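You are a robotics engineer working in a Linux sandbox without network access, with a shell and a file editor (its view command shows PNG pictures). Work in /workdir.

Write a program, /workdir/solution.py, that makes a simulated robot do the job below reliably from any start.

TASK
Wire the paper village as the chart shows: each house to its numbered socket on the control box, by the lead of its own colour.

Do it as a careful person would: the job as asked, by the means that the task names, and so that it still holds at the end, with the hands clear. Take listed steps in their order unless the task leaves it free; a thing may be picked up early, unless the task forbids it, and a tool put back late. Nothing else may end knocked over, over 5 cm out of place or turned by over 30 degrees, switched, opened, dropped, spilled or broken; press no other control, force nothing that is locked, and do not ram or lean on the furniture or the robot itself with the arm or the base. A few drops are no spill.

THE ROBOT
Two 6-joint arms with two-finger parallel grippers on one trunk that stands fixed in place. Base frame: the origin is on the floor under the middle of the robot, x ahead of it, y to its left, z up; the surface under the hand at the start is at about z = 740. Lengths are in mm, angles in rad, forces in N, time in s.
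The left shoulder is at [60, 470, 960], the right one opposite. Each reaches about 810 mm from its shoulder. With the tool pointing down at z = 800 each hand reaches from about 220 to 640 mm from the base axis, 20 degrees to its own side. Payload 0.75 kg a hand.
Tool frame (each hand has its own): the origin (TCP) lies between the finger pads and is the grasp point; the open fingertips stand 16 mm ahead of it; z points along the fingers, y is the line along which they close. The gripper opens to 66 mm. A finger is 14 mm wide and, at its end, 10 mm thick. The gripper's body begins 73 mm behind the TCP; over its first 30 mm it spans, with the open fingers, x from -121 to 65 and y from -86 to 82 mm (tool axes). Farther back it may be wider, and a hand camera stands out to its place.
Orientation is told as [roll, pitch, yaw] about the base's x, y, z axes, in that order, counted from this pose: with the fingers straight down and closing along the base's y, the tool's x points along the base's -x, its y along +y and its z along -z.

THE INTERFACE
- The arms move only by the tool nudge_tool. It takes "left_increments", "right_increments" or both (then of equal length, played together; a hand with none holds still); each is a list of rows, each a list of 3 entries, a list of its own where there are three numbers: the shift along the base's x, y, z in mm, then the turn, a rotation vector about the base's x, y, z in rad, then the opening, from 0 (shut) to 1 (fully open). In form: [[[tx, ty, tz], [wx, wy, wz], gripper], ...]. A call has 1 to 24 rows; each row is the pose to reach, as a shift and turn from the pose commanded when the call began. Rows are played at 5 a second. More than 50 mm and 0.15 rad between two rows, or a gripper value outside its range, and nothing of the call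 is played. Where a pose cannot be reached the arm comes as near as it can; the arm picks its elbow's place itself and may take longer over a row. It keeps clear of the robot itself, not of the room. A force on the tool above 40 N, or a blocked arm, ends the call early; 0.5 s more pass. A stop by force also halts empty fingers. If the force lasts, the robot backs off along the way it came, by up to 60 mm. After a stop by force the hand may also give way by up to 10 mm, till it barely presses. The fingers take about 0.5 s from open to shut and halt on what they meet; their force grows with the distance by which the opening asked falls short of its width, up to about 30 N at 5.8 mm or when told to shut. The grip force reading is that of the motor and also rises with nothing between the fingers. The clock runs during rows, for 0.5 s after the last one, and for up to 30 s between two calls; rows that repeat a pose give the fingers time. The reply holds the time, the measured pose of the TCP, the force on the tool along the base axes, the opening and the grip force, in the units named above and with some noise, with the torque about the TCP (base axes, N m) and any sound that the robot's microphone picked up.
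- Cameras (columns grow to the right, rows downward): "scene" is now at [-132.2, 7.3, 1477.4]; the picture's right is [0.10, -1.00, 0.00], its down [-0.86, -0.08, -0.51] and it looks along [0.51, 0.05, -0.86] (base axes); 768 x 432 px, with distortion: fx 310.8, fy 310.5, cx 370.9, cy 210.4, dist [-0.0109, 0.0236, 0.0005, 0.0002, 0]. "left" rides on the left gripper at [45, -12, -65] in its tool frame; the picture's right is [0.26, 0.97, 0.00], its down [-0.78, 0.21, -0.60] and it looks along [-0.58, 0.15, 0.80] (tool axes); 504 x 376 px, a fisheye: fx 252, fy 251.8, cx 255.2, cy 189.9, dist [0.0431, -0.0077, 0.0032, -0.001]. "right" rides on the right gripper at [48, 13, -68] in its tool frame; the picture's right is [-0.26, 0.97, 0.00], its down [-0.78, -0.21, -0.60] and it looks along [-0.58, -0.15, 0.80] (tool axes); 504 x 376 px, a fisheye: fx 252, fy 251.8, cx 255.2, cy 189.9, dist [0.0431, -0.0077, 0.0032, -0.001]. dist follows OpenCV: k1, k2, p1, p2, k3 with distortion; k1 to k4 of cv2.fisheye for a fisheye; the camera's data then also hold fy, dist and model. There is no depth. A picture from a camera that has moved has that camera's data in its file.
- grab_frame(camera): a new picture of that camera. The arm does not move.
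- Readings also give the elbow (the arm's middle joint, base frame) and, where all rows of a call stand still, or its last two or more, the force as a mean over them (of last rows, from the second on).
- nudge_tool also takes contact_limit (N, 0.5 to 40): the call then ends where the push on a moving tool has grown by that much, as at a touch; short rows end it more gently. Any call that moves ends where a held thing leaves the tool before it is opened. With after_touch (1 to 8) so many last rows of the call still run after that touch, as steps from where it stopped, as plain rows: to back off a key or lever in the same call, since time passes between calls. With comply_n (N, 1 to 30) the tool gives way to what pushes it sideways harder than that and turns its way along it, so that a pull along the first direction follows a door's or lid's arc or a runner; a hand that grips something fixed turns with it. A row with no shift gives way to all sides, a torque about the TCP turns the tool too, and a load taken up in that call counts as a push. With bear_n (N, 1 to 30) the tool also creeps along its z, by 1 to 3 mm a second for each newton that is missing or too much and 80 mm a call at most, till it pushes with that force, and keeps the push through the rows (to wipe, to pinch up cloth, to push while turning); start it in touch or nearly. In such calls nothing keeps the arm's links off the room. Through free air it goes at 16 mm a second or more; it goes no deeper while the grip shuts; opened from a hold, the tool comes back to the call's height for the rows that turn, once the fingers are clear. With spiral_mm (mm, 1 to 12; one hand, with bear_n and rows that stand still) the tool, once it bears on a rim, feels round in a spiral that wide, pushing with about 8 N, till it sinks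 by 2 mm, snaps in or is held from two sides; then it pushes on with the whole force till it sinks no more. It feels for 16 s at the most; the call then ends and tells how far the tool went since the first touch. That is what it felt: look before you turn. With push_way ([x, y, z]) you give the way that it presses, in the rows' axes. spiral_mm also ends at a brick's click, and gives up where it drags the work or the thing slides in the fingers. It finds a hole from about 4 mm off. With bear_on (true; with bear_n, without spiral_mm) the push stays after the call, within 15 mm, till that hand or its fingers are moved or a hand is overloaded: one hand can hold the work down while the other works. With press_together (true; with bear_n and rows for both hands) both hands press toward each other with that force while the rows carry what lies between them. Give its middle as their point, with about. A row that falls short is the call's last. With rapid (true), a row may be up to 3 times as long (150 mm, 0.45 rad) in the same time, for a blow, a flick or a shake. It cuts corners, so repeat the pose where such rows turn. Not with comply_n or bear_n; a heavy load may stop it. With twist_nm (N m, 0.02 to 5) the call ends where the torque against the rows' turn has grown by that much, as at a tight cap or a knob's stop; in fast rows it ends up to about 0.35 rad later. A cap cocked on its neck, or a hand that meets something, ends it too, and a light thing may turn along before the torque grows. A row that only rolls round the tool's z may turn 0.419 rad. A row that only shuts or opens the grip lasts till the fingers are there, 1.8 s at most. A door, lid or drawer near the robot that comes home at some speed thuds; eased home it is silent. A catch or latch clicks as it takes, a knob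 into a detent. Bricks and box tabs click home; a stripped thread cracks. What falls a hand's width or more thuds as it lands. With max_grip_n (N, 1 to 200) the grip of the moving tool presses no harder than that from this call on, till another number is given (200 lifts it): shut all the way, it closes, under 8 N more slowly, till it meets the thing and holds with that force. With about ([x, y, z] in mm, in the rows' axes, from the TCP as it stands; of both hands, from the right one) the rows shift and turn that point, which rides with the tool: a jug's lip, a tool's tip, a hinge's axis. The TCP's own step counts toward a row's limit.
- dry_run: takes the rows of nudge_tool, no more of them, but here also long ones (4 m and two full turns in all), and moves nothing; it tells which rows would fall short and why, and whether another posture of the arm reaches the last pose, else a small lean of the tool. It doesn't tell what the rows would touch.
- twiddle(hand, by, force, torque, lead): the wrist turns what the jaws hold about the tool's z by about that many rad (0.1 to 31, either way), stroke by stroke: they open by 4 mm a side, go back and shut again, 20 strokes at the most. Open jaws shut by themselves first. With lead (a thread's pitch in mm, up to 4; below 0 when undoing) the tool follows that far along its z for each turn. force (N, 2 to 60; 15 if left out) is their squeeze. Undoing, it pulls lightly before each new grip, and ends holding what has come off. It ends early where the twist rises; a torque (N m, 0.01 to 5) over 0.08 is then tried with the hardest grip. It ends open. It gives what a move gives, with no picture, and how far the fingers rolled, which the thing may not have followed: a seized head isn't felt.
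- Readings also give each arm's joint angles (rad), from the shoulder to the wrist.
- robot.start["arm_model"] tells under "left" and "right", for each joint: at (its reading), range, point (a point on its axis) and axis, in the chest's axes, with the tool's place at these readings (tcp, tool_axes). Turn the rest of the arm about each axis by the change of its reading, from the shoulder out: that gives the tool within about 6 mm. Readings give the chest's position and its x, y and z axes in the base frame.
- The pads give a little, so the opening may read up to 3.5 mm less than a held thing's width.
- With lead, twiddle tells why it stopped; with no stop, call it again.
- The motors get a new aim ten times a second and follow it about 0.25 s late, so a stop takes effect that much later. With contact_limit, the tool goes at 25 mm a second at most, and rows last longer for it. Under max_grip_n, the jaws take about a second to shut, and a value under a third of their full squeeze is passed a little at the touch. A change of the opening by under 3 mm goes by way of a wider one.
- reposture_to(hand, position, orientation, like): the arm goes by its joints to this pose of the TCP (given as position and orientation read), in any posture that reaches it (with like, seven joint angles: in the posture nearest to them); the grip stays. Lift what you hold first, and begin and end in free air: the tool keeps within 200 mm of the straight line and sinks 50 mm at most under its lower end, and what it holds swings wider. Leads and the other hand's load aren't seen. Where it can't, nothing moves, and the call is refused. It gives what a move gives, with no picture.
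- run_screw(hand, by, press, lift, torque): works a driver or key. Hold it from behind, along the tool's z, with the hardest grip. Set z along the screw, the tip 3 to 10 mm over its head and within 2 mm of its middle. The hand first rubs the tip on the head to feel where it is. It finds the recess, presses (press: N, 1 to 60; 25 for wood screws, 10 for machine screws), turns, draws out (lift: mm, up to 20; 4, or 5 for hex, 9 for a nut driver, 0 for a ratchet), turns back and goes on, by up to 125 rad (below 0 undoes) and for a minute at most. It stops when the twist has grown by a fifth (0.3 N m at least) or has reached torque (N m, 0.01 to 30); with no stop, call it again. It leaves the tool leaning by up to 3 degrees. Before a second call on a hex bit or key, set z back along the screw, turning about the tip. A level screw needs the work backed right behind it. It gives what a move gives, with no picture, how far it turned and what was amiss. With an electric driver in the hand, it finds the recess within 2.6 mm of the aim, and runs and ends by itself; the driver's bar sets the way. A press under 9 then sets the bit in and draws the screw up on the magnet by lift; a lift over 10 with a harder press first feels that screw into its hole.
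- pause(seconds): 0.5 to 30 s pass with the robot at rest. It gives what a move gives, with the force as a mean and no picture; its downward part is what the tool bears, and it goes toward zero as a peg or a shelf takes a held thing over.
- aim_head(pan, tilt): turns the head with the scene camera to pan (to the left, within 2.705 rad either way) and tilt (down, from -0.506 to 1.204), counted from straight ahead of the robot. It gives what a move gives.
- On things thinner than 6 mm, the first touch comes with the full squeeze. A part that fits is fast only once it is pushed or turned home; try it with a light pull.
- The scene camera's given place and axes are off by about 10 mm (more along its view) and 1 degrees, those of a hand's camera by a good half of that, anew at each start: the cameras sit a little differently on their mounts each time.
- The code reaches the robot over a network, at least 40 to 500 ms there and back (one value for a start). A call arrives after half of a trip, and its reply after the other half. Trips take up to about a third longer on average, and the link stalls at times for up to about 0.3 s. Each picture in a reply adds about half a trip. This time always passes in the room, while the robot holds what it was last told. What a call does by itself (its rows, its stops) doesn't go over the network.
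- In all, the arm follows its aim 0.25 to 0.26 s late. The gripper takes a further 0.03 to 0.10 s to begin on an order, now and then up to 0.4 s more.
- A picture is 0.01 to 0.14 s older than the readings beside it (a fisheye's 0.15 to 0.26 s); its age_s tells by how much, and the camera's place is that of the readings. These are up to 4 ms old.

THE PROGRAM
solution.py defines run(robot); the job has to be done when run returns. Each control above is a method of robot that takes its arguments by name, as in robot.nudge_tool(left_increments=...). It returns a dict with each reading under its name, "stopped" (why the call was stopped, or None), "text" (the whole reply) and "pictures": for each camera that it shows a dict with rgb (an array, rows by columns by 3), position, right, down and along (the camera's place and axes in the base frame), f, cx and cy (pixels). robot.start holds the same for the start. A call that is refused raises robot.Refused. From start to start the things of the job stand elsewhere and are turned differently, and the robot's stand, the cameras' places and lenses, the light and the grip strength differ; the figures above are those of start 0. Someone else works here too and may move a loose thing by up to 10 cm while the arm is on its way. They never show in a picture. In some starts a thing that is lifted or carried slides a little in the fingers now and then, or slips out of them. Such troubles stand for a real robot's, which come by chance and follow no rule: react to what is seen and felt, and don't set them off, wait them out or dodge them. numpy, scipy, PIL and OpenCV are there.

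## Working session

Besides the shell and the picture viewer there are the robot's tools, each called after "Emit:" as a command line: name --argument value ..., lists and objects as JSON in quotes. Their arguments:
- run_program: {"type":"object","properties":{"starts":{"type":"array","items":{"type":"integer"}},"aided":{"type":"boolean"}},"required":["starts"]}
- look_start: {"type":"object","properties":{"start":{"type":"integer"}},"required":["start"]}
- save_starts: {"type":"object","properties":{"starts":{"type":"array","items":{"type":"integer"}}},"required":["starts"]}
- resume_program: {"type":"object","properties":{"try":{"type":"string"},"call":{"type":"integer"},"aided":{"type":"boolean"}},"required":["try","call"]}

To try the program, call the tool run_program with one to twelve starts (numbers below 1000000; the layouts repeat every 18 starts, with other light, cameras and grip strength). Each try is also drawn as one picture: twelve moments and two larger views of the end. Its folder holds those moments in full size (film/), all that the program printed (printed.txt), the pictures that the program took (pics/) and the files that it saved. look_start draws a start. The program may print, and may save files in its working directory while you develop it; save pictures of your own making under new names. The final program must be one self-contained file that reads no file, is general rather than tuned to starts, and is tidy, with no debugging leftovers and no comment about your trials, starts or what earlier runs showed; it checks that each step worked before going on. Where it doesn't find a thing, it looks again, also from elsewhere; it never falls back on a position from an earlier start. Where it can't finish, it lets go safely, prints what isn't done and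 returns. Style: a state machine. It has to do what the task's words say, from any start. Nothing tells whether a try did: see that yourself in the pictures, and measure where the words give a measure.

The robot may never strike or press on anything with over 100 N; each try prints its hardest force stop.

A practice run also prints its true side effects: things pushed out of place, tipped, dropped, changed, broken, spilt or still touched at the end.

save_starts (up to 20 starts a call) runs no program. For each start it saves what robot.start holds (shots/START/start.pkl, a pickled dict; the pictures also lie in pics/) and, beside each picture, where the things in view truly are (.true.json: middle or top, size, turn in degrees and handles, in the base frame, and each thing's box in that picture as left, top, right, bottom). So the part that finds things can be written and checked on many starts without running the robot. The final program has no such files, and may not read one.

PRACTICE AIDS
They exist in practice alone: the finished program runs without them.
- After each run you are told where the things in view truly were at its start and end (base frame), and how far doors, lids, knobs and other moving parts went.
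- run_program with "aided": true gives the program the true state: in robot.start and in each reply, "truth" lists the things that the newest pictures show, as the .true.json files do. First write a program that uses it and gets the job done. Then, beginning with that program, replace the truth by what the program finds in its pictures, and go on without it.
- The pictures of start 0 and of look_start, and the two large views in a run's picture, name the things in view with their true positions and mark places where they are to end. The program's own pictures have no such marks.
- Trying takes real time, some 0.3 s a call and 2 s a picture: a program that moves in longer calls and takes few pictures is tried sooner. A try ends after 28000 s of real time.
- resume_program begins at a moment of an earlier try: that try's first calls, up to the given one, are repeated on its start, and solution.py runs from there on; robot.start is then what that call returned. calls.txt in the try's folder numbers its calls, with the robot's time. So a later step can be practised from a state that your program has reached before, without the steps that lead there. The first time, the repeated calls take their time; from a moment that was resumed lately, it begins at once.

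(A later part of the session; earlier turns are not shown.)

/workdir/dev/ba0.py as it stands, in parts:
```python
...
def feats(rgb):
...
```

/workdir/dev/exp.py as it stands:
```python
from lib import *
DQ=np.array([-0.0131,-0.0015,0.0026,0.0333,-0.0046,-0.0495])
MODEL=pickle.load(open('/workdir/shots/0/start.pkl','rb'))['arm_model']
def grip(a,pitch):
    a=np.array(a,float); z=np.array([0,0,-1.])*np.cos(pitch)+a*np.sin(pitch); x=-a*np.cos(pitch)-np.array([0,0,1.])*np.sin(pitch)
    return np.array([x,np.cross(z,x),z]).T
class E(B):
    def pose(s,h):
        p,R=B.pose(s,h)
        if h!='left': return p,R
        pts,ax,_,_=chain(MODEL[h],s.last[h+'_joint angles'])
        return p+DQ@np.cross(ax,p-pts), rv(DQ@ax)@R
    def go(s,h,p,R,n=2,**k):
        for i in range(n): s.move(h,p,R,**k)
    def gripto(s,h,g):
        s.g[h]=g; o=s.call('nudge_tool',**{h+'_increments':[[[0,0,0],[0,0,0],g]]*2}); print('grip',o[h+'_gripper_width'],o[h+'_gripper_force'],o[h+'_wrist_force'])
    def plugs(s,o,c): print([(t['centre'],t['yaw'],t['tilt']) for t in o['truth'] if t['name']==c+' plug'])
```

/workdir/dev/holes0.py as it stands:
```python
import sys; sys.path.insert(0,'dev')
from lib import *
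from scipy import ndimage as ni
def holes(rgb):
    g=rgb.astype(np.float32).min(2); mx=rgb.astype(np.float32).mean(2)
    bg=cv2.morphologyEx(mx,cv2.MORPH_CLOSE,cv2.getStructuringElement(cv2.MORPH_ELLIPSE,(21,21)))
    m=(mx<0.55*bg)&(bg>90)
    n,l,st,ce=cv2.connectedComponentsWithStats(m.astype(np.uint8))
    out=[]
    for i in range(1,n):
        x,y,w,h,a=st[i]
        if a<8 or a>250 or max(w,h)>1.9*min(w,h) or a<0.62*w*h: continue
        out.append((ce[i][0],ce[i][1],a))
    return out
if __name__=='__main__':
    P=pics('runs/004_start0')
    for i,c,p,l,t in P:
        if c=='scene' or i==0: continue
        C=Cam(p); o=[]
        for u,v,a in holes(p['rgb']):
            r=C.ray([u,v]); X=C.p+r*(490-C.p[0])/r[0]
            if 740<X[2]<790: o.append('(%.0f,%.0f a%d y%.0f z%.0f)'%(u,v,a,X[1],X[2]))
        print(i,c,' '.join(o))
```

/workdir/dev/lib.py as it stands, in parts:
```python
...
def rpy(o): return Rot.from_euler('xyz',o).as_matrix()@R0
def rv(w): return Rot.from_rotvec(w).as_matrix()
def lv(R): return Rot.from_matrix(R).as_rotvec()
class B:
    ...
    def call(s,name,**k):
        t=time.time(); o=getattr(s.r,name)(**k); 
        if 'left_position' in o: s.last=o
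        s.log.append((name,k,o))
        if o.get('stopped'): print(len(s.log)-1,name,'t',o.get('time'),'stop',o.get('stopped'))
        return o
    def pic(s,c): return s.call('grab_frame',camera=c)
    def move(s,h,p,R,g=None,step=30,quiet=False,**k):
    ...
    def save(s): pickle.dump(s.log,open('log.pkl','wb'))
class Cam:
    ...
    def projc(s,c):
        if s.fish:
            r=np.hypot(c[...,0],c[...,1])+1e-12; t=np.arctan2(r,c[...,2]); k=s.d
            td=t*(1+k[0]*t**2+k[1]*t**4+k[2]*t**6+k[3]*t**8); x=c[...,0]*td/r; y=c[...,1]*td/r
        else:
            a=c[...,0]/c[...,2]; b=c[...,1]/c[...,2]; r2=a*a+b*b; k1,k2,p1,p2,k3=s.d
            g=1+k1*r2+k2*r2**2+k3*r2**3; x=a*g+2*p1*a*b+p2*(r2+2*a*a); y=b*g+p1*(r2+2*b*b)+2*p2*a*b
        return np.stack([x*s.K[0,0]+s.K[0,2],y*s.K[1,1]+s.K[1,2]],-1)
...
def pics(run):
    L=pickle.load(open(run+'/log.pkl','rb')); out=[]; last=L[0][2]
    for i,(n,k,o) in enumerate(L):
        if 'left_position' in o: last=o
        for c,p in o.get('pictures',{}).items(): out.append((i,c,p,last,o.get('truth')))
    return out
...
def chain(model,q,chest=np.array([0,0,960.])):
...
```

View /workdir/dev/v/a.png

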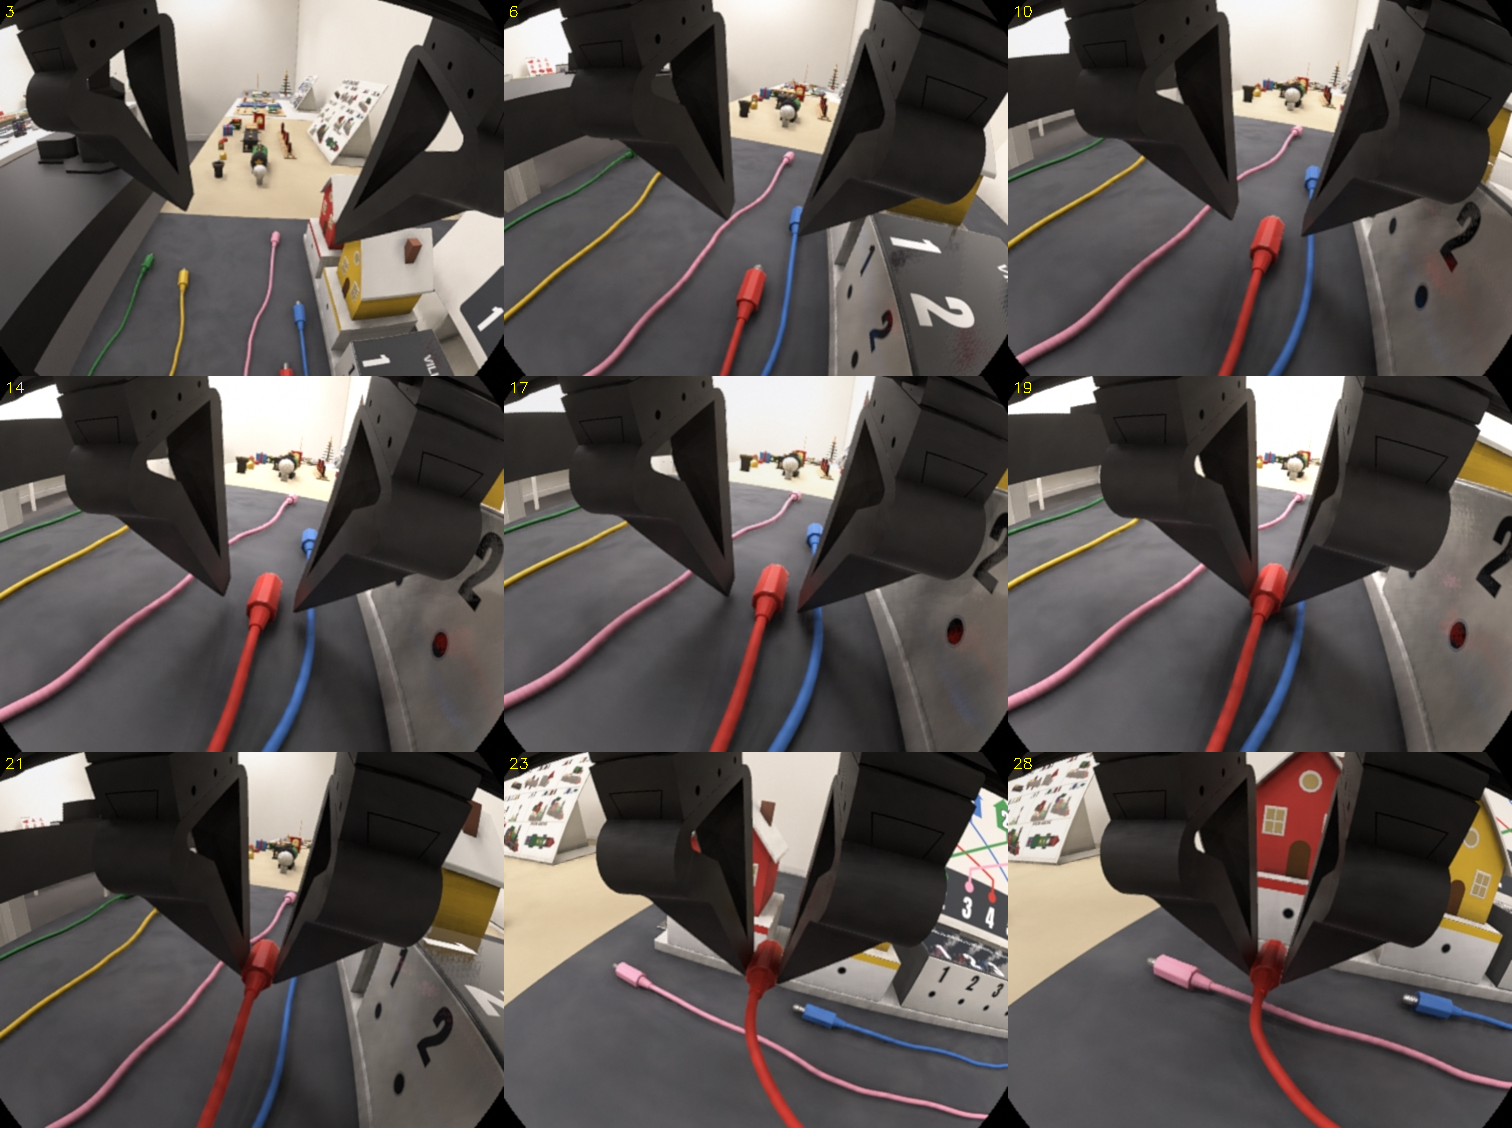

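View /workdir/runs/005_start0/film.png

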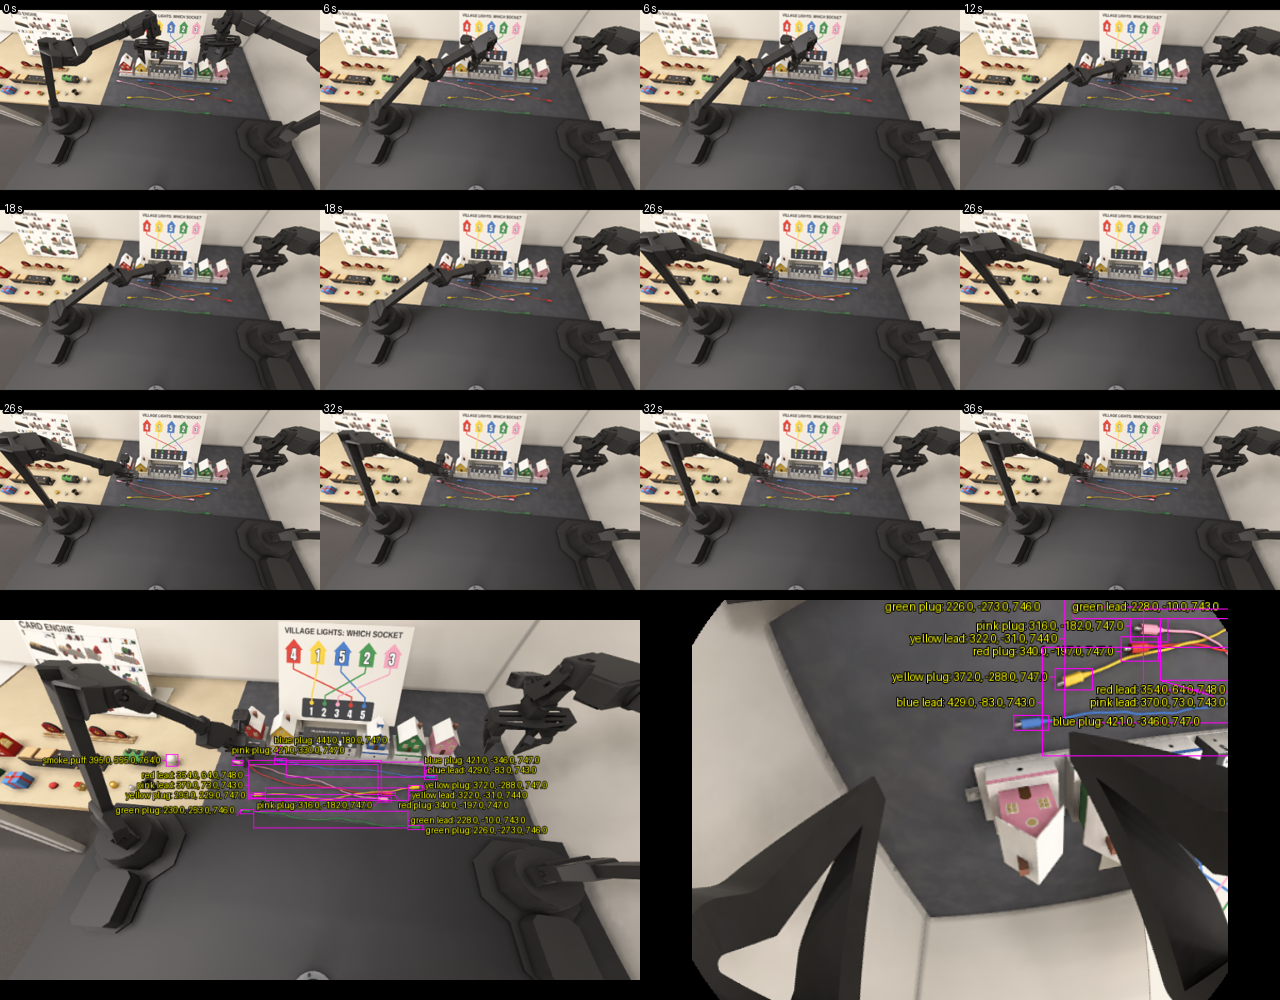

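```bash
cd /workdir; cat > solution.py <<'EOF'
import sys; sys.path.insert(0,'/workdir/dev')
from exp import *
def show(b,o):
    p,R=b.pose('left'); print(np.round(p,1),np.round(np.degrees(o['left_orientation']),1),'F',o['left_wrist_force'],o['left_gripper_width'],o['time'],[l for l in o['text'].split('\n') if not l.startswith(('left_','right_','chest','head','time','left j','right j'))],[(t['centre'],t['yaw'],t['tilt']) for t in o.get('truth',[]) if t['name']=='red plug'][:1])
def run(robot):
    b=E(robot); h='left'; b.g[h]=0
    print(robot.start.keys())
    o=b.call('pause',seconds=0.5); show(b,o)
    for i in range(12):
        o=b.call('nudge_tool',left_increments=[[[2.5,0,0],[0,0,0],0]]); show(b,o)
    b.plugs(b.pic(h),'red')
    o=b.call('nudge_tool',left_increments=[[[0,0,0],[0,0,0],0]]*10,bear_n=15,push_way=[1,0,0],spiral_mm=4); show(b,o)
    b.plugs(b.pic(h),'red')
    b.gripto(h,0.35); b.plugs(b.pic(h),'red')
    p,R=b.pose(h)
    b.move(h,p+[-15,0,25],R); b.plugs(b.pic(h),'red')
    b.move(h,p+[-15,50,35],R,g=1); b.plugs(b.pic(h),'red')
    b.save()
EOF
```

```text
(no output)
```

Emit:
resume_program --try "runs/005_start0" --call 34 --aided true

```text
start 0: the program ran to its end; ended at 71 s after 22 calls; force stops 0; side effects: none; picture: runs/006_start0/film.png
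truly, at the start (base frame, mm): green lead middle [228.0, -10.0, 743.0]; green plug middle [230.0, 253.0, 746.0], turned 0.0 degrees; green plug middle [226.0, -273.0, 746.0], turned 0.0 degrees; red lead middle [382.0, -164.0, 743.0]; red plug middle [422.0, 94.0, 746.0], turned -1.0 degrees; red plug middle [331.0, -421.0, 746.0], turned -11.0 degrees; pink lead middle [370.0, 73.0, 743.0]; pink plug middle [421.0, 330.0, 747.0], turned -9.0 degrees; pink plug middle [316.0, -182.0, 746.0], turned -2.0 degrees; yellow lead middle [323.0, -30.0, 743.0]; yellow plug middle [292.0, 229.0, 746.0], turned 10.0 degrees; yellow plug middle [372.0, -288.0, 746.0], turned 6.0 degrees; blue lead middle [432.0, -84.0, 743.0]; blue plug middle [443.0, 179.0, 746.0], turned -1.0 degrees; blue plug middle [421.0, -346.0, 746.0], turned -2.0 degrees; wiring chart middle [683.0, -10.0, 903.0], turned -91.0 degrees
truly, at the end (base frame, mm): green lead middle [228.0, -10.0, 743.0]; green plug middle [230.0, 253.0, 746.0], turned 0.0 degrees; green plug middle [226.0, -273.0, 746.0], turned 0.0 degrees; red lead middle [355.0, 62.0, 744.0]; red plug middle [450.0, 289.0, 747.0], turned -62.0 degrees; red plug middle [341.0, -197.0, 747.0], turned 5.0 degrees; pink lead middle [370.0, 73.0, 743.0]; pink plug middle [421.0, 330.0, 747.0], turned -9.0 degrees; pink plug middle [317.0, -182.0, 747.0], turned -3.0 degrees; yellow lead middle [322.0, -30.0, 744.0]; yellow plug middle [293.0, 229.0, 747.0], turned 10.0 degrees; yellow plug middle [373.0, -288.0, 747.0], turned 11.0 degrees; blue lead middle [429.0, -83.0, 743.0]; blue plug middle [441.0, 180.0, 747.0], turned -7.0 degrees; blue plug middle [421.0, -346.0, 747.0], turned -2.0 degrees; smoke puff middle [395.0, 555.0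, 764.0], turned -90.0 degrees
on', 'right_orientation', 'right_wrist_force', 'right_torque', 'right_gripper_width', 'right_gripper_force', 'right_joint angles', 'right_elbow', 'chest position', 'chest axes', 'head pan, tilt', 'taken', 'truth', 'pictures', 'arm_model'])
[432.6 278.9 782.5] [ -0.5 -28.1   0.5] F [0.2, 1.0, 0.8] 11.6 36.5 [] [([437.0, 279.0, 770.0], -90.0, 90)]
[432.2 278.8 782.3] [ -0.4 -28.    0.3] F [-3.1, 1.3, 1.1] 11.6 37.4 [] [([437.0, 279.0, 770.0], -90.0, 90)]
[434.1 277.7 782.3] [ -0.3 -28.1   0. ] F [-3.5, 2.4, 2.5] 11.5 38.5 [] [([439.0, 278.0, 770.0], -91.0, 90)]
[435.9 277.3 782.6] [ -0.3 -28.1   0. ] F [-4.0, 1.8, -0.3] 11.5 39.5 [] [([440.0, 277.0, 770.0], -90.0, 90)]
[438.3 276.2 781.8] [ -0.4 -28.1   0. ] F [-4.8, 2.7, 2.2] 11.5 40.5 [] [([443.0, 276.0, 770.0], -90.0, 90)]
[440.9 276.9 782.3] [ -0.3 -28.1   0. ] F [-3.2, 2.2, 2.3] 11.5 41.5 [] [([445.0, 277.0, 770.0], -90.0, 90)]
[443.7 276.7 782.5] [ -0.4 -28.1   0.1] F [-3.6, 1.7, 1.5] 11.5 42.4 [] [([448.0, 277.0, 770.0], -90.0, 90)]
[443.8 276.2 780.9] [ -0.2 -27.9  -0.2] F [-6.1, 2.2, 2.2] 11.5 43.5 [] [([448.0, 276.0, 769.0], -91.0, 90)]
[444.1 276.  779.8] [ -0.1 -27.7  -0.2] F [-10.7, 2.9, 3.5] 11.5 44.5 [] [([448.0, 276.0, 768.0], -92.0, 89)]
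[444.3 275.8 779.5] [  0.1 -27.5  -0.4] F [-10.6, 3.5, 4.9] 11.5 45.5 [] [([449.0, 276.0, 767.0], -92.0, 89)]
[444.4 275.4 777.7] [  0.3 -27.2  -0.5] F [-15.1, 4.4, 5.4] 11.5 46.4 [] [([449.0, 276.0, 766.0], -93.0, 89)]
[444.2 275.3 777.3] [  0.4 -26.9  -0.6] F [-18.4, 4.1, 7.0] 11.5 47.4 [] [([449.0, 276.0, 765.0], -93.0, 89)]
[444.7 275.1 776. ] [  0.7 -26.6  -0.8] F [-21.0, 6.2, 8.2] 11.5 48.3 [] [([449.0, 275.0, 764.0], -94.0, 88)]
[([449.0, 275.0, 764.0], -94.0, 88), ([341.0, -197.0, 747.0], 7.0, 90)]
[444.8 274.4 774. ] [  0.6 -26.1  -2.1] F [-15.0, 0.5, -2.0] 11.6 65.7 ['the left tool went since the first touch: [0.5, -0.7, -1.9]'] [([448.0, 275.0, 762.0], -90.0, 91)]
[([449.0, 275.0, 762.0], -90.0, 91), ([341.0, -197.0, 747.0], 5.0, 90)]
grip 22.5 0.1 [-4.4, -1.3, -3.5]
[([450.0, 288.0, 747.0], -63.0, 90), ([341.0, -197.0, 747.0], 5.0, 90)]
19 left [452.3 287.7 803.7] err [10.   5.5 -0. ] [-0.1 -0.5  0.9] F [4.2, -1.1, -3.9] q [0.559, 0.382, 0.0, 2.087, -0.78, 0.361, 1.264]
[([450.0, 289.0, 747.0], -62.0, 90), ([341.0, -197.0, 747.0], 5.0, 90)]
21 left [438.8 327.7 817.4] err [-3.5 -4.5  3.7] [-0.  -0.4 -0.4] F [3.7, -2.5, -3.3] q [0.468, 0.274, 0.0, 2.206, -0.731, 0.307, 1.119]
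[([450.0, 289.0, 747.0], -62.0, 90), ([341.0, -197.0, 747.0], 5.0, 90)]
```

```bash
cd /workdir; cat > solution.py <<'EOF'
import sys; sys.path.insert(0,'/workdir/dev')
from lib import *
def run(robot):
    b=B(robot); rng=np.random.default_rng(1)
    b.call('pause',seconds=1)
    R=rpy([0,-0.42,0])
    def both(dl,wl,dr,wr,n=1,hold=0):
        L=[[list(np.array(dl)*min(1,(i+1)/n)),list(np.array(wl)*min(1,(i+1)/n)),1] for i in range(n+hold)]
        Q=[[list(np.array(dr)*min(1,(i+1)/n)),list(np.array(wr)*min(1,(i+1)/n)),1] for i in range(n+hold)]
        return b.call('nudge_tool',left_increments=L,right_increments=Q)
    z=np.zeros(3)
    both(np.array([400,60,815])-b.pose('left')[0],[0,-0.42,0],np.array([400,-250,815])-b.pose('right')[0],[0,-0.42,0],n=8)
    for i in range(4): b.call('pause',seconds=0.5)
    b.call('pause',seconds=5)
    for ax in range(3):
        for sg in (1,-1,-1,1):
            for i in range(4):
                d=np.eye(3)[ax]*sg*2.5; both(d,z,d,z)
            b.call('pause',seconds=0.5)
            if ax!=1 or True: b.pic('left')
    cur=np.zeros(6)
    for i in range(40):
        t=np.r_[rng.uniform(-10,10,3),rng.uniform(-.04,.04,3)] if i%3==0 else cur+np.r_[rng.uniform(-3,3,3),rng.uniform(-.01,.01,3)]
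        d=t-cur; cur=t; both(d[:3],d[3:],d[:3],d[3:],n=1+i%2,hold=(i//2)%2)
        b.call('pause',seconds=0.5)
        if i%3==0: b.pic('left')
    b.save()
EOF
```

```text
(no output)
```

Emit:
run_program --starts '[0]'

```text
start 0: the program ran to its end; ended at 186 s after 173 calls; force stops 0; side effects: none; picture: runs/007_start0/film.png
truly, at the start (base frame, mm): green lead middle [228.0, -10.0, 743.0]; green plug middle [230.0, 253.0, 746.0], turned 0.0 degrees; green plug middle [226.0, -273.0, 746.0], turned 0.0 degrees; red lead middle [382.0, -164.0, 743.0]; red plug middle [422.0, 94.0, 746.0], turned -1.0 degrees; red plug middle [331.0, -421.0, 746.0], turned -11.0 degrees; pink lead middle [370.0, 73.0, 743.0]; pink plug middle [421.0, 330.0, 747.0], turned -9.0 degrees; pink plug middle [316.0, -182.0, 746.0], turned -2.0 degrees; yellow lead middle [323.0, -30.0, 743.0]; yellow plug middle [292.0, 229.0, 746.0], turned 10.0 degrees; yellow plug middle [372.0, -288.0, 746.0], turned 6.0 degrees; blue lead middle [432.0, -84.0, 743.0]; blue plug middle [443.0, 179.0, 746.0], turned -1.0 degrees; blue plug middle [421.0, -346.0, 746.0], turned -2.0 degrees; wiring chart middle [683.0, -10.0, 903.0], turned -91.0 degrees
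truly, at the end (base frame, mm): green lead middle [228.0, -10.0, 743.0]; green plug middle [230.0, 253.0, 746.0], turned 0.0 degrees; green plug middle [226.0, -273.0, 746.0], turned 0.0 degrees; red lead middle [382.0, -164.0, 743.0]; red plug middle [422.0, 94.0, 746.0], turned -1.0 degrees; red plug middle [331.0, -421.0, 746.0], turned -11.0 degrees; pink lead middle [370.0, 73.0, 743.0]; pink plug middle [421.0, 330.0, 747.0], turned -9.0 degrees; pink plug middle [316.0, -182.0, 746.0], turned -2.0 degrees; yellow lead middle [323.0, -30.0, 743.0]; yellow plug middle [292.0, 229.0, 746.0], turned 10.0 degrees; yellow plug middle [372.0, -288.0, 746.0], turned 6.0 degrees; blue lead middle [432.0, -84.0, 743.0]; blue plug middle [443.0, 179.0, 746.0], turned -1.0 degrees; blue plug middle [421.0, -346.0, 746.0], turned -2.0 degrees; wiring chart middle [683.0, -10.0, 903.0], turned -91.0 degrees
```

```bash
cd /workdir; python3 -c "import matplotlib" ; cat > dev/id0.py <<'EOF'
import sys; sys.path.insert(0,'dev')
from lib import *
np.set_printoptions(suppress=True,precision=1,linewidth=220)
L=pickle.load(open('runs/007_start0/log.pkl','rb')); M=L[0][2]['arm_model']
IDX=[0,1,3,4,5,6]
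def ik(m,p,R,q):
    q=np.array(q,float)
    for _ in range(6):
        pts,ax,t,Rt=chain(m,q); J=np.vstack([np.cross(ax,t-pts).T,ax.T]); q[IDX]+=np.linalg.solve(J,np.r_[p-t,lv(R@Rt.T)])
    return q[IDX],J
D={}
for h in ('left','right'):
    o=L[0][2]; cp=np.array(o[h+'_position']); cR=rpy([0,0,0]); rows=[]
    for i,(n,k,o) in enumerate(L):
        if n=='nudge_tool': r=k[h+'_increments'][-1]; cp=cp+r[0]; cR=rv(r[1])@cR
        if h+'_position' not in o: continue
        p=np.array(o[h+'_position']); R=rpy(o[h+'_orientation']); q=o[h+'_joint angles']
        qm,J=ik(M[h],p,R,q); qc,_=ik(M[h],cp,cR,q)
        J[:3]/=1000; tau=J.T@np.r_[o[h+'_wrist_force'],o[h+'_torque']]
        rows.append((i,n,p,cp,qm,qc,tau,np.array(q)[IDX]))
        if h=='left' and i<75: print(i,n[:5],o['time'],p,p-cp,'qm',(qm-rows[min(len(rows)-1,2)][4])*1e3,'qc-qm',(qc-qm)*1e3,'tau',tau*10)
    D[h]=rows
pickle.dump(D,open('dev/id0.pkl','wb'))
EOF
python3 dev/id0.py
```

```text
0 start 0.0 [ 345.5   74.8 1025.6] [0. 0. 0.] qm [0. 0. 0. 0. 0. 0.] qc-qm [  0.  -21.2  34.6  -0.1 -37.    4.1] tau [-2.2 -1.1 -0.7 -0.9 -0.1 -0.2]
1 pause 1.7 [ 345.    74.5 1025.5] [-0.5 -0.3 -0.1] qm [0. 0. 0. 0. 0. 0.] qc-qm [  0.  -20.6  33.2  -3.  -35.8   2.8] tau [ 2.7 -6.3 -8.   0.7 -3.6  0.5]
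2 nudge 4.2 [401.1  63.9 821.4] [0.6 3.6 6.3] qm [0. 0. 0. 0. 0. 0.] qc-qm [  6.7  15.4  -1.8 -16.3 -17.1  25.4] tau [-1.4 -9.7 -5.8 -1.6 -0.2 -0.3]
3 pause 5.5 [401.1  64.1 820.9] [0.6 3.8 5.8] qm [ 1.1  0.9  1.3 -5.6 -0.6  2.8] qc-qm [  5.6  14.6  -3.1 -10.7 -16.5  22.6] tau [ 0.6 -8.7 -4.8 -1.1  0.1 -0.6]
4 pause 6.8 [400.8  64.5 820.7] [0.3 4.2 5.6] qm [ 1.   1.   1.1 -3.8  1.8  1.4] qc-qm [  5.7  14.4  -2.9 -12.5 -19.   23.9] tau [ -1.  -13.7  -8.1  -1.8  -0.2  -0.2]
5 pause 8.0 [400.6  64.6 820.4] [0.1 4.3 5.3] qm [ 1.1  0.6  3.1 -4.1 -0.3  0.4] qc-qm [  5.6  14.8  -4.9 -12.1 -16.8  24.9] tau [  6.6 -13.1  -5.9   0.7  -0.1   0. ]
6 pause 9.3 [400.4  64.7 820.2] [-0.1  4.4  5.1] qm [ 1.3  0.4  4.2 -4.5 -1.1  1.2] qc-qm [  5.4  15.   -6.  -11.7 -16.1  24.1] tau [-3.7 -9.4 -6.8 -2.3 -0.7 -0.1]
7 pause 15.1 [399.6  64.9 819.1] [-0.9  4.6  4. ] qm [ 2.7  2.8  3.6 -4.2  2.   1.9] qc-qm [  4.   12.7  -5.4 -12.1 -19.1  23.5] tau [ 2.6 -9.4 -4.2 -0.3  0.3 -0.3]
8 nudge 16.1 [399.5  65.1 818.4] [-3.5  4.8  3.3] qm [ 3.1  4.4  3.3 -5.5  2.9  3.6] qc-qm [ -0.7  14.9 -12.5  -8.6 -18.6  15.1] tau [-3.5  3.7 19.5  2.1 12.   0.3]
9 nudge 17.0 [400.3  64.  817.5] [-5.2  3.7  2.4] qm [ 2.3  9.3 -2.9 -3.1  2.4 -2.9] qc-qm [ -4.2  13.9 -13.9  -8.8 -16.6  14.9] tau [-3.7  0.1 18.7  2.  12.6  0.5]
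10 nudge 18.0 [401.7  63.7 817.4] [-6.3  3.4  2.3] qm [ -0.3  12.2  -8.4  -0.4   3.5 -11.6] qc-qm [ -6.   14.9 -15.9  -9.4 -16.1  17. ] tau [-4.4  5.  21.5  2.3 13.   0.3]
11 nudge 19.0 [405.1  63.8 816.7] [-5.4  3.5  1.6] qm [ -6.2  18.6 -17.9   1.7   3.9 -19.5] qc-qm [ -4.3  12.5 -14.1  -9.2 -15.   18.3] tau [-3.7  3.3 20.5  1.7 12.7 -0.2]
12 pause 20.2 [405.3  63.7 816.8] [-5.2  3.4  1.7] qm [ -6.5  19.  -19.    2.    4.5 -20.1] qc-qm [ -4.1  12.2 -13.   -9.6 -15.6  18.9] tau [-4.9  4.7 21.5  2.4 13.1  0.3]
14 nudge 21.6 [405.4  63.6 816.8] [-2.6  3.3  1.7] qm [ -6.5  19.4 -19.8   2.1   4.8 -20.4] qc-qm [  0.3   7.8  -4.6 -11.9 -17.5  25.9] tau [-7.  -1.1  6.3 -1.   5.2 -0.1]
15 nudge 22.5 [405.4  63.7 816.7] [-0.1  3.4  1.6] qm [ -6.9  18.8 -18.1   2.4   2.6 -18.8] qc-qm [  5.    4.5   1.4 -14.3 -16.9  30.8] tau [ 1.  -3.2 -5.  -0.9 -2.6 -0.7]
16 nudge 23.5 [403.2  66.3 813.4] [ 0.2  6.  -1.7] qm [-5.1 19.7 -7.7 -1.9  2.3 -6.8] qc-qm [  7.4  -0.4  -1.5 -12.2 -18.   25.5] tau [  5.2  -3.2 -13.4  -1.4  -8.   -0.7]
17 nudge 24.4 [400.1  65.1 812.3] [-0.4  4.8 -2.8] qm [ 1.5 19.4 -2.8 -4.3 -0.   0.6] qc-qm [  5.2  -3.9   1.  -12.  -17.1  24.8] tau [  5.2  -1.4 -11.6  -0.3  -7.6  -0.2]
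18 pause 25.7 [399.9  65.1 812.3] [-0.6  4.8 -2.8] qm [ 1.8 19.1 -2.2 -4.5 -0.2  1.1] qc-qm [  4.9  -3.6   0.4 -11.8 -17.   24.3] tau [ 2.2  1.5 -9.3 -1.1 -6.9 -0.7]
20 nudge 27.0 [397.5  67.2 809.8] [-0.5  6.9 -5.3] qm [ 3.8 18.6  7.6 -5.7 -0.6  5. ] qc-qm [  7.3  -6.9  -2.1 -12.7 -17.9  27. ] tau [  3.1   3.6 -16.4  -0.9 -12.2   0.2]
21 nudge 28.0 [394.7  67.  808.5] [-0.8  6.7 -6.6] qm [ 9.  18.4 12.9 -7.8 -0.9 12.9] qc-qm [  6.4 -10.5  -0.2 -12.7 -18.9  25.7] tau [  3.1   0.5 -21.5  -2.5 -14.2  -0.5]
22 nudge 28.9 [391.7  66.1 807.6] [-1.3  5.8 -7.5] qm [ 15.7  18.7  15.9 -10.6   0.6  22.1] qc-qm [  4.1 -14.6   4.  -12.  -21.7  23.2] tau [  2.9   3.7 -19.6  -2.3 -14.3  -0.3]
23 nudge 29.9 [389.8  66.9 807.4] [-0.7  6.6 -7.7] qm [ 18.   15.6  22.2 -10.2   1.1  24.9] qc-qm [  6.3 -15.2   4.8 -14.5 -23.5  27. ] tau [  2.6   1.  -21.1  -2.3 -14.3  -0.1]
24 pause 31.1 [389.4  66.7 807.4] [-1.1  6.4 -7.7] qm [18.5 14.5 24.2 -9.9 -1.5 25.5] qc-qm [  5.8 -14.1   2.8 -14.7 -20.9  26.4] tau [  7.    7.1 -13.9  -0.3 -11.9  -0.4]
26 nudge 32.5 [389.3  66.7 807.6] [-3.7  6.4 -7.5] qm [18.7 14.  24.4 -9.8 -1.1 25.5] qc-qm [  1.2  -9.9  -4.5 -12.8 -20.   19.8] tau [ 2.1  8.  -3.4  0.5 -5.2  0.1]
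27 nudge 33.5 [389.4  66.6 807.8] [-6.1  6.3 -7.3] qm [ 19.1  13.3  25.5 -12.4  -2.6  26. ] qc-qm [ -3.6  -5.5 -12.7  -8.1 -17.2  12.6] tau [-2.9 12.2  7.1  1.   1.3  0.5]
28 nudge 34.4 [389.9  65.4 808.6] [-8.1  5.1 -6.5] qm [18.9 13.9 21.2 -9.9 -2.4 20. ] qc-qm [ -7.8  -2.3 -15.7  -8.5 -16.1  12. ] tau [ 1.1 10.3 12.6  2.9  4.7  0.8]
29 nudge 35.4 [392.8  64.1 810.9] [-7.7  3.8 -4.2] qm [15.2 14.6 11.4 -8.2 -0.5 12.6] qc-qm [ -8.5   0.8 -13.2  -8.1 -16.7  12.8] tau [-1.  11.2 16.1  2.4  6.7  0.2]
30 pause 36.7 [393.9  63.5 812. ] [-6.6  3.2 -3.1] qm [13.9 13.9  8.9 -8.2 -1.6 10.3] qc-qm [ -7.2   1.5 -10.7  -8.  -15.6  15. ] tau [ 1.1  5.7 14.5  2.7  7.2  0.3]
32 nudge 38.1 [394.6  63.7 812. ] [-5.9  0.9 -3.1] qm [12.4 14.4  8.  -7.7 -1.9 10.3] qc-qm [ -8.5  -5.    1.9 -10.5 -21.2  15.8] tau [  8.2  -2.  -15.6   0.  -10.2   0.4]
33 nudge 39.0 [394.8  66.4 809.5] [-5.7  1.1 -5.6] qm [ 8.8 14.8 16.4 -8.2 -7.4 10.2] qc-qm [ -7.7 -11.4   4.9 -12.1 -21.7  16.6] tau [  4.8   0.2 -14.2  -0.2  -9.5   0.6]
34 nudge 40.0 [394.7  69.3 806.9] [-5.8  1.5 -8.2] qm [  5.2  14.7  25.7  -7.7 -12.8   7.8] qc-qm [ -6.9 -17.3   7.  -14.6 -22.1  19.6] tau [  5.5   2.5 -19.3  -0.7 -13.7   0.7]
35 nudge 40.9 [394.1  72.2 807. ] [-6.4  1.9 -8.1] qm [  2.7   6.   42.2 -10.1 -22.4   7.9] qc-qm [ -7.2 -14.4   1.7 -14.2 -18.4  20.2] tau [  5.4   5.3 -15.6   0.  -12.2   0.6]
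36 pause 42.2 [394.1  72.3 807.1] [-6.4  2.  -8. ] qm [  2.5   5.5  42.6 -10.1 -22.5   7.7] qc-qm [ -7.1 -14.    1.3 -14.2 -18.4  20.4] tau [  5.4   6.4 -12.9   0.2 -10.8   0.5]
38 nudge 43.6 [394.4  72.6 807.2] [-6.1  4.8 -7.9] qm [  2.3   6.4  40.6 -10.6 -18.8   9.2] qc-qm [ -4.   -9.   -7.9 -11.7 -16.2  18.2] tau [-2.4 14.9  5.2  1.2 -2.   0.6]
39 nudge 44.5 [395.6  71.5 809.7] [-4.9  6.2 -5.4] qm [  1.9   5.6  32.7  -9.1 -12.2   8.7] qc-qm [ -0.8  -2.2 -11.4 -11.1 -16.9  18.1] tau [-2.  11.5 13.4  1.6  5.1 -0. ]
40 nudge 45.5 [396.8  69.3 812.5] [-3.7  6.5 -2.6] qm [ 2.8  6.1 21.4 -7.8 -4.8  7.8] qc-qm [  1.1   3.3 -11.6 -10.4 -18.3  18.3] tau [-0.8  6.1 16.1  2.1  8.5  0.1]
41 nudge 46.5 [398.4  67.  815.6] [-2.1  6.7  0.5] qm [ 3.1  6.3  9.9 -7.1  1.4  8.4] qc-qm [  3.6   9.2 -11.6  -9.2 -18.6  16.9] tau [-7.8  4.5 19.6  1.  11.9  0.2]
42 pause 47.7 [398.5  66.8 815.7] [-2.   6.5  0.6] qm [ 2.7  5.7 10.4 -6.3 -0.7  7.6] qc-qm [  4.    9.7 -12.2  -9.9 -16.4  17.8] tau [-4.   3.4 18.8  2.2 11.4  0.5]
44 nudge 49.1 [399.6  64.7 816.8] [-0.9  6.9  1.7] qm [ 3.2  9.8 -1.4 -4.1  4.9  5.7] qc-qm [  6.3  11.8 -12.1 -10.2 -16.   18.9] tau [-6.5 -2.7 14.9  0.  11.1 -0.2]
45 nudge 50.1 [399.8  62.6 816.6] [-0.7  7.3  1.5] qm [  5.6  15.8 -11.8  -4.1  10.3   8.3] qc-qm [  6.5  11.9 -13.5  -8.2 -15.3  15.5] tau [-4.3  5.7 18.9  1.8 10.8  0.4]
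46 nudge 51.0 [399.7  60.7 816.5] [-0.8  7.9  1.4] qm [  7.9  20.5 -20.4  -2.9  14.6   8.2] qc-qm [  7.   13.4 -16.8  -7.5 -13.5  14.8] tau [-2.1  2.1 19.2  2.3 11.8  0.3]
47 nudge 52.0 [400.7  57.6 816.2] [0.2 7.3 1.1] qm [  9.5  30.3 -38.   -0.1  22.2   5.2] qc-qm [  8.    9.8 -11.3  -8.3 -14.9  16.9] tau [-1.8  5.4 20.7  2.9 12.   0.3]
48 pause 53.3 [400.5  57.2 816.2] [0.  6.9 1.1] qm [ 10.3  31.  -39.4   0.1  23.1   5.6] qc-qm [  7.2   9.2 -10.   -8.5 -15.8  16.5] tau [-8.9 -1.3 12.5 -0.4  9.9  0.2]
50 nudge 54.8 [400.5  56.9 816. ] [0.  4.1 0.9] qm [ 10.4  30.6 -37.4  -0.8  18.8   4.9] qc-qm [  4.5   3.3   0.1  -9.6 -17.7  18.1] tau [  0.4  -3.9 -10.9  -1.8  -5.6   0.1]
51 nudge 55.8 [399.   58.6 813.1] [-1.5  3.3 -2. ] qm [ 10.8  31.1 -28.   -2.   13.6   6.7] qc-qm [  1.4  -3.4   2.6 -10.3 -18.6  17.1] tau [  5.8   0.8 -10.9   1.   -8.1   0.6]
52 nudge 56.8 [396.7  61.3 809.2] [-3.8  3.5 -5.9] qm [ 11.2  30.7 -13.3  -3.    6.    5.2] qc-qm [ -1.7  -9.2  -0.2 -11.3 -17.1  19.4] tau [  4.2   2.9 -14.4  -0.4 -10.6   0.3]
53 nudge 57.7 [395.2  63.9 806.5] [-5.3  3.6 -8.6] qm [10.4 29.2 -0.8 -3.5 -0.   3.9] qc-qm [ -3.7 -13.8  -1.  -12.7 -17.1  21.5] tau [  9.6   3.6 -18.5   0.6 -14.5   0.3]
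54 pause 59.0 [395.3  64.  806.7] [-5.2  3.7 -8.4] qm [10.1 28.8 -0.7 -3.4  0.2  3.4] qc-qm [ -3.4 -13.3  -1.1 -12.9 -17.3  22. ] tau [ 12.6   4.4 -16.5   2.1 -13.6   1. ]
56 nudge 60.4 [395.4  64.5 808.4] [-5.1  4.2 -9.2] qm [10.2 24.6  1.2 -5.2  2.4  5.8] qc-qm [ -3.5 -13.8  -4.1  -8.6 -14.5  16. ] tau [  3.1   7.8 -11.7  -0.  -11.3   0.8]
57 nudge 61.4 [395.2  64.8 810.1] [ -5.3   4.5 -10. ] qm [10.2 22.2 -1.4 -1.8 10.4  1.8] qc-qm [ -3.5 -15.9  -2.7  -9.7 -17.4  16.4] tau [ 3.5 11.3 -3.8  1.2 -7.3  0.6]
58 nudge 62.4 [395.2  65.3 812.3] [ -5.3   5.  -10.3] qm [ 9.7 16.9  0.  -0.2 13.6 -1.1] qc-qm [ -3.  -15.1  -5.4  -8.9 -15.5  15.7] tau [ 4.6  8.  -8.2  0.6 -9.2  0.5]
59 nudge 63.4 [395.3  65.5 814.9] [ -5.2   5.2 -10.2] qm [ 9.3 11.8 -0.4  2.  18.4 -4.8] qc-qm [ -2.6 -14.4  -6.2  -8.7 -15.3  15.9] tau [ 4.5 13.1 -6.   0.9 -9.3  0.4]
60 pause 64.6 [395.3  65.3 815.5] [-5.2  5.  -9.6] qm [ 9.5 11.2 -1.6  2.7 20.1 -5.6] qc-qm [ -2.8 -13.8  -5.   -9.4 -17.   16.8] tau [ 3.2 13.3 -2.1  0.9 -6.9  0.3]
62 nudge 66.0 [395.5  64.9 815.8] [-5.   4.6 -6.8] qm [ 9.8 10.6 -1.2  0.9 17.9 -4.2] qc-qm [ -3.1  -8.8  -4.1 -10.  -19.8  18.9] tau [ 6.5  8.5 -9.5  0.8 -9.4  0.3]
63 nudge 67.0 [395.8  64.4 816.1] [-4.7  4.1 -4. ] qm [ 9.5 10.1 -1.2  1.  15.  -4.7] qc-qm [ -2.8  -3.8  -2.9 -12.5 -22.1  22.9] tau [ 2.1  2.6 -5.8 -0.3 -4.4 -0.2]
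64 nudge 68.0 [396.8  63.  816.3] [-3.7  2.7 -1.3] qm [ 9.2 11.1 -2.8 -1.5  8.6 -3.5] qc-qm [ -2.5  -0.3  -0.1 -12.4 -20.7  25.2] tau [ 1.2 -2.7 -5.1 -0.6 -2.1 -0.4]
65 nudge 68.9 [397.1  62.5 816.4] [-3.4  2.2  1.3] qm [ 9.1 10.8 -2.  -2.9  4.4 -0.5] qc-qm [ -2.4   4.7   0.2 -13.3 -21.6  25.9] tau [-3.7 -1.   0.8 -0.8  1.9 -0.4]
66 pause 70.2 [397.2  62.5 816.3] [-3.3  2.2  1.2] qm [ 8.9 11.1 -2.2 -2.9  4.3 -0.6] qc-qm [ -2.2   4.3   0.4 -13.3 -21.4  26. ] tau [ 4.2 -3.5 -2.8  0.4 -0.6 -0.2]
68 nudge 71.6 [397.4  62.1 816.2] [-3.1  1.8  3.6] qm [ 8.9  9.9  1.4 -6.  -3.1  3.2] qc-qm [ -2.2  10.2  -2.2 -12.7 -19.1  25.8] tau [ -0.5  -9.6 -11.9  -2.2  -4.1  -0.4]
69 nudge 72.6 [397.6  61.8 815.8] [-2.9  1.5  5.7] qm [ 9.2 10.6  2.2 -8.6 -6.4  6.6] qc-qm [ -2.5  14.1  -2.  -12.6 -20.7  25.9] tau [  0.4 -12.8  -9.5  -1.7  -1.5  -0.6]
70 nudge 73.6 [398.   61.5 813.3] [-2.5  1.2  5.7] qm [  8.5  15.8   2.2 -10.  -12.8   9.6] qc-qm [ -1.8  13.6  -1.1 -13.6 -19.2  26.6] tau [  0.6 -13.8  -8.4  -1.2  -0.6  -0.3]
71 nudge 74.6 [397.8  61.5 810.6] [-2.7  1.2  5.5] qm [  8.8  20.5   3.9 -12.8 -18.3  13.9] qc-qm [ -2.1  13.7  -2.  -13.4 -18.6  25.9] tau [  0.6 -14.2  -7.2  -1.2   0.4  -0.1]
72 pause 75.9 [397.7  61.6 810.3] [-2.8  1.3  5.2] qm [  8.9  20.7   4.7 -13.2 -19.2  14.6] qc-qm [ -2.2  13.5  -2.8 -12.9 -17.7  25.2] tau [ 3.4 -6.8 -4.7 -0.2 -0.9 -0.4]
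74 nudge 77.2 [397.6  61.9 810.1] [-2.9  1.6  2.5] qm [  9.2  21.1   4.6 -14.2 -17.5  15.7] qc-qm [ -2.5   8.3  -3.6  -9.5 -14.5  20.5] tau [ 0.8 -4.2  0.  -0.2  1.  -0.2]Traceback (most recent call last):
  File "<string>", line 1, in <module>
    import matplotlib
ModuleNotFoundError: No module named 'matplotlib'
```

```bash
cd /workdir; cat > dev/id1.py <<'EOF'
import sys; sys.path.insert(0,'dev')
from lib import *
from ba0 import feats
from scipy.optimize import least_squares
np.set_printoptions(suppress=True,precision=1,linewidth=220)
out,L,X=pickle.load(open('dev/ba1.pkl','rb'))
D=pickle.load(open('dev/id0.pkl','rb'))['left']; DD={r[0]:r for r in D}
P=[q for q in pics('runs/007_start0') if q[0]>0]; M=pickle.load(open('shots/0/start.pkl','rb'))['arm_model']['left']
x0=np.r_[-12.8,9.5,8,np.radians([.4,1.7,-.9])*200]; R=[]
for i,c,p,l,t in P:
    C=Cam(p); F=feats(p['rgb']); x=x0.copy()
    def pr(x,X): return C.projc((X-C.p-x[:3])@(rv(x[3:]/200)@C.R))
    for thr in (10,4,2):
        U=pr(x,X); m=[]
        for nm,u,v,a in F:
            cc=[j for j in range(len(L)) if L[j][0]==nm and j<30]
            if not cc: continue
            d=np.hypot(U[cc,0]-u,U[cc,1]-v); k=d.argmin()
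            if d[k]<thr: m.append((cc[k],u,v))
        m=np.array(m); J=m[:,0].astype(int)
        s=least_squares(lambda x:np.r_[(pr(x,X[J])-m[:,1:]).ravel(),(x-x0)/20],x,loss='soft_l1',f_scale=0.3); x=s.x
    tp=np.array(l['left_position']); dR=rv(x[3:]/200); dt=C.p+x[:3]+dR@(tp-C.p)-tp
    r=DD[i-1]; Rm=rpy(l['left_orientation'])
    print(i,len(m),'%.2f'%np.std(s.fun[:-6]),'dcam',x[:3],'dtcp',dt,'deg',np.degrees(x[3:]/200),'lag',(r[5]-r[4])*1e3-[0,0,-5,-11,-18,20],'camtool',Rm.T@(C.p-tp))
EOF
python3 dev/id1.py
```

```text
13 7 0.33 dcam [-11.8   8.9  10.6] dtcp [-12.9   7.8   8.4] deg [ 0.1  1.9 -1. ] lag [-4.1 12.2 -8.   1.4  2.4 -1.1] camtool [ 46.7 -12.9 -64.5]
19 5 0.13 dcam [-11.8   8.4   9.6] dtcp [-12.7   7.4   7.7] deg [ 0.2  1.6 -1. ] lag [ 4.9 -3.6  5.4 -0.8  1.   4.3] camtool [ 46.4 -12.5 -64.4]
25 6 0.11 dcam [-11.9   8.2   9.8] dtcp [-12.9   7.3   7.9] deg [ 0.3  1.7 -0.9] lag [  5.8 -14.1   7.8  -3.7  -2.9   6.4] camtool [ 46.5 -12.6 -64.3]
31 7 0.22 dcam [-11.9   8.8  10.6] dtcp [-13.1   7.7   8.4] deg [ 0.2  1.9 -1.1] lag [-7.2  1.5 -5.7  3.   2.4 -5. ] camtool [ 46.4 -12.8 -64.7]
37 6 0.19 dcam [-11.8   8.2   9.8] dtcp [-12.8   7.4   7.9] deg [ 0.4  1.7 -0.9] lag [ -7.1 -14.    6.3  -3.2  -0.4   0.4] camtool [ 46.4 -12.7 -64.5]
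43 5 0.07 dcam [-11.    9.7   8.9] dtcp [-11.9   8.2   7. ] deg [-0.1  1.6 -1.2] lag [ 4.   9.7 -7.2  1.1  1.6 -2.2] camtool [ 46.6 -12.6 -64.6]
49 8 0.29 dcam [-12.4   8.6  10.7] dtcp [-13.6   7.5   8.4] deg [ 0.2  2.  -1.1] lag [ 7.2  9.2 -5.   2.5  2.2 -3.5] camtool [ 46.4 -12.5 -64.4]
55 7 0.30 dcam [-11.9   8.5  10.4] dtcp [-13.1   7.6   8.3] deg [ 0.3  1.8 -1. ] lag [ -3.4 -13.3   3.9  -1.9   0.7   2. ] camtool [ 46.4 -12.7 -64.5]
61 6 0.14 dcam [-11.6   8.3  10.2] dtcp [-12.7   7.3   8.2] deg [ 0.3  1.8 -1. ] lag [ -2.8 -13.8   0.    1.6   1.   -3.2] camtool [ 46.7 -12.5 -64.5]
67 6 0.38 dcam [-11.7   8.3  10.3] dtcp [-12.8   7.4   8.2] deg [ 0.5  1.9 -1. ] lag [-2.2  4.3  5.4 -2.3 -3.4  6. ] camtool [ 46.7 -12.2 -64.5]
73 7 0.29 dcam [-12.2   8.8   9.8] dtcp [-13.2   8.    7.8] deg [ 0.4  1.8 -1. ] lag [-2.2 13.5  2.2 -1.9  0.3  5.2] camtool [ 46.1 -12.9 -64.4]
79 6 0.12 dcam [-11.8   8.2  10. ] dtcp [-12.8   7.3   8. ] deg [ 0.3  1.7 -1. ] lag [-1.8 -5.9 -0.8  2.9  0.5 -5.3] camtool [ 46.7 -12.6 -64.5]
82 6 0.21 dcam [-12.    8.5   9.7] dtcp [-13.1   7.7   7.6] deg [ 0.4  1.8 -0.9] lag [-0.5 -0.1  0.5  1.2  4.4 -0. ] camtool [ 46.4 -12.9 -64.5]
89 6 0.11 dcam [-11.8   7.4   9.5] dtcp [-12.8   6.6   7.7] deg [ 0.4  1.7 -0.9] lag [  4.4 -10.2 -10.5   3.1   0.6   0.8] camtool [ 46.5 -12.6 -64.5]
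96 5 0.13 dcam [-11.3   8.6   9.9] dtcp [-12.3   7.5   7.9] deg [ 0.1  1.7 -1. ] lag [ -4.  -13.7   7.2  -1.   -4.3  -3.4] camtool [ 46.6 -12.5 -64.7]
103 9 0.17 dcam [-11.8   8.1  11.3] dtcp [-13.    6.9   9. ] deg [ 0.1  2.  -1.1] lag [  5.1  11.9 -10.   -1.1   6.1  -8.7] camtool [ 46.5 -12.4 -64.4]
110 6 0.18 dcam [-11.7   9.   10.3] dtcp [-12.7   7.7   8.3] deg [-0.   1.7 -1.2] lag [-0.4 -8.4  9.6 -3.5 -2.8  3.4] camtool [ 46.8 -12.7 -64.2]
117 6 0.69 dcam [-12.2   8.1  10.1] dtcp [-13.3   7.6   8.1] deg [ 0.6  1.7 -0.8] lag [ 5.7 -6.4  8.5 -1.5 -3.5  0.6] camtool [ 46.7 -12.5 -64.3]
124 7 0.48 dcam [-12.2   8.6   9.5] dtcp [-13.1   7.7   7.6] deg [ 0.3  1.6 -1. ] lag [-5.2 11.2 -7.7 -4.8  4.2  7.8] camtool [ 46.4 -12.  -64.6]
131 8 0.32 dcam [-12.5   8.3  10.4] dtcp [-13.6   7.4   8.3] deg [ 0.4  1.8 -1. ] lag [  4.1 -13.3   2.7   0.3  -0.3  -0. ] camtool [ 46.4 -12.7 -64.7]
138 7 0.19 dcam [-11.9   8.9  10.7] dtcp [-13.    7.8   8.6] deg [ 0.1  1.8 -1.1] lag [ -3.  -13.2   7.3  -3.4  -3.9  -3.8] camtool [ 46.5 -12.7 -64.5]
145 6 0.19 dcam [-11.9   8.    9.8] dtcp [-12.9   7.1   7.9] deg [ 0.3  1.7 -0.9] lag [ -3.5 -14.4   1.1   3.3   1.1   0.5] camtool [ 46.6 -12.6 -64.7]
152 6 0.17 dcam [-12.1   8.9   9.5] dtcp [-13.2   7.9   7.3] deg [ 0.3  1.9 -1. ] lag [  8.2  13.6 -10.   -2.3   8.2  -3.1] camtool [ 46.7 -12.9 -64.7]
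159 8 0.61 dcam [-12.1   8.4  11.7] dtcp [-13.4   7.1   9.4] deg [ 0.1  2.  -1.2] lag [  6.1 -18.2  12.    6.1  -3.9  -7.5] camtool [ 46.7 -12.4 -64.6]
166 6 0.19 dcam [-12.2   7.9   9.6] dtcp [-13.3   7.    7.4] deg [ 0.4  1.9 -1. ] lag [ 6.1 -4.1  1.5 -4.1 -2.4  9.7] camtool [ 46.5 -12.8 -64.5]
173 6 0.36 dcam [-11.4   8.7  11.1] dtcp [-12.6   7.5   9. ] deg [ 0.1  1.9 -1.1] lag [-2.5 -2.8 -4.4  6.4 -0.4 -8.7] camtool [ 46.6 -12.6 -64.7]
```

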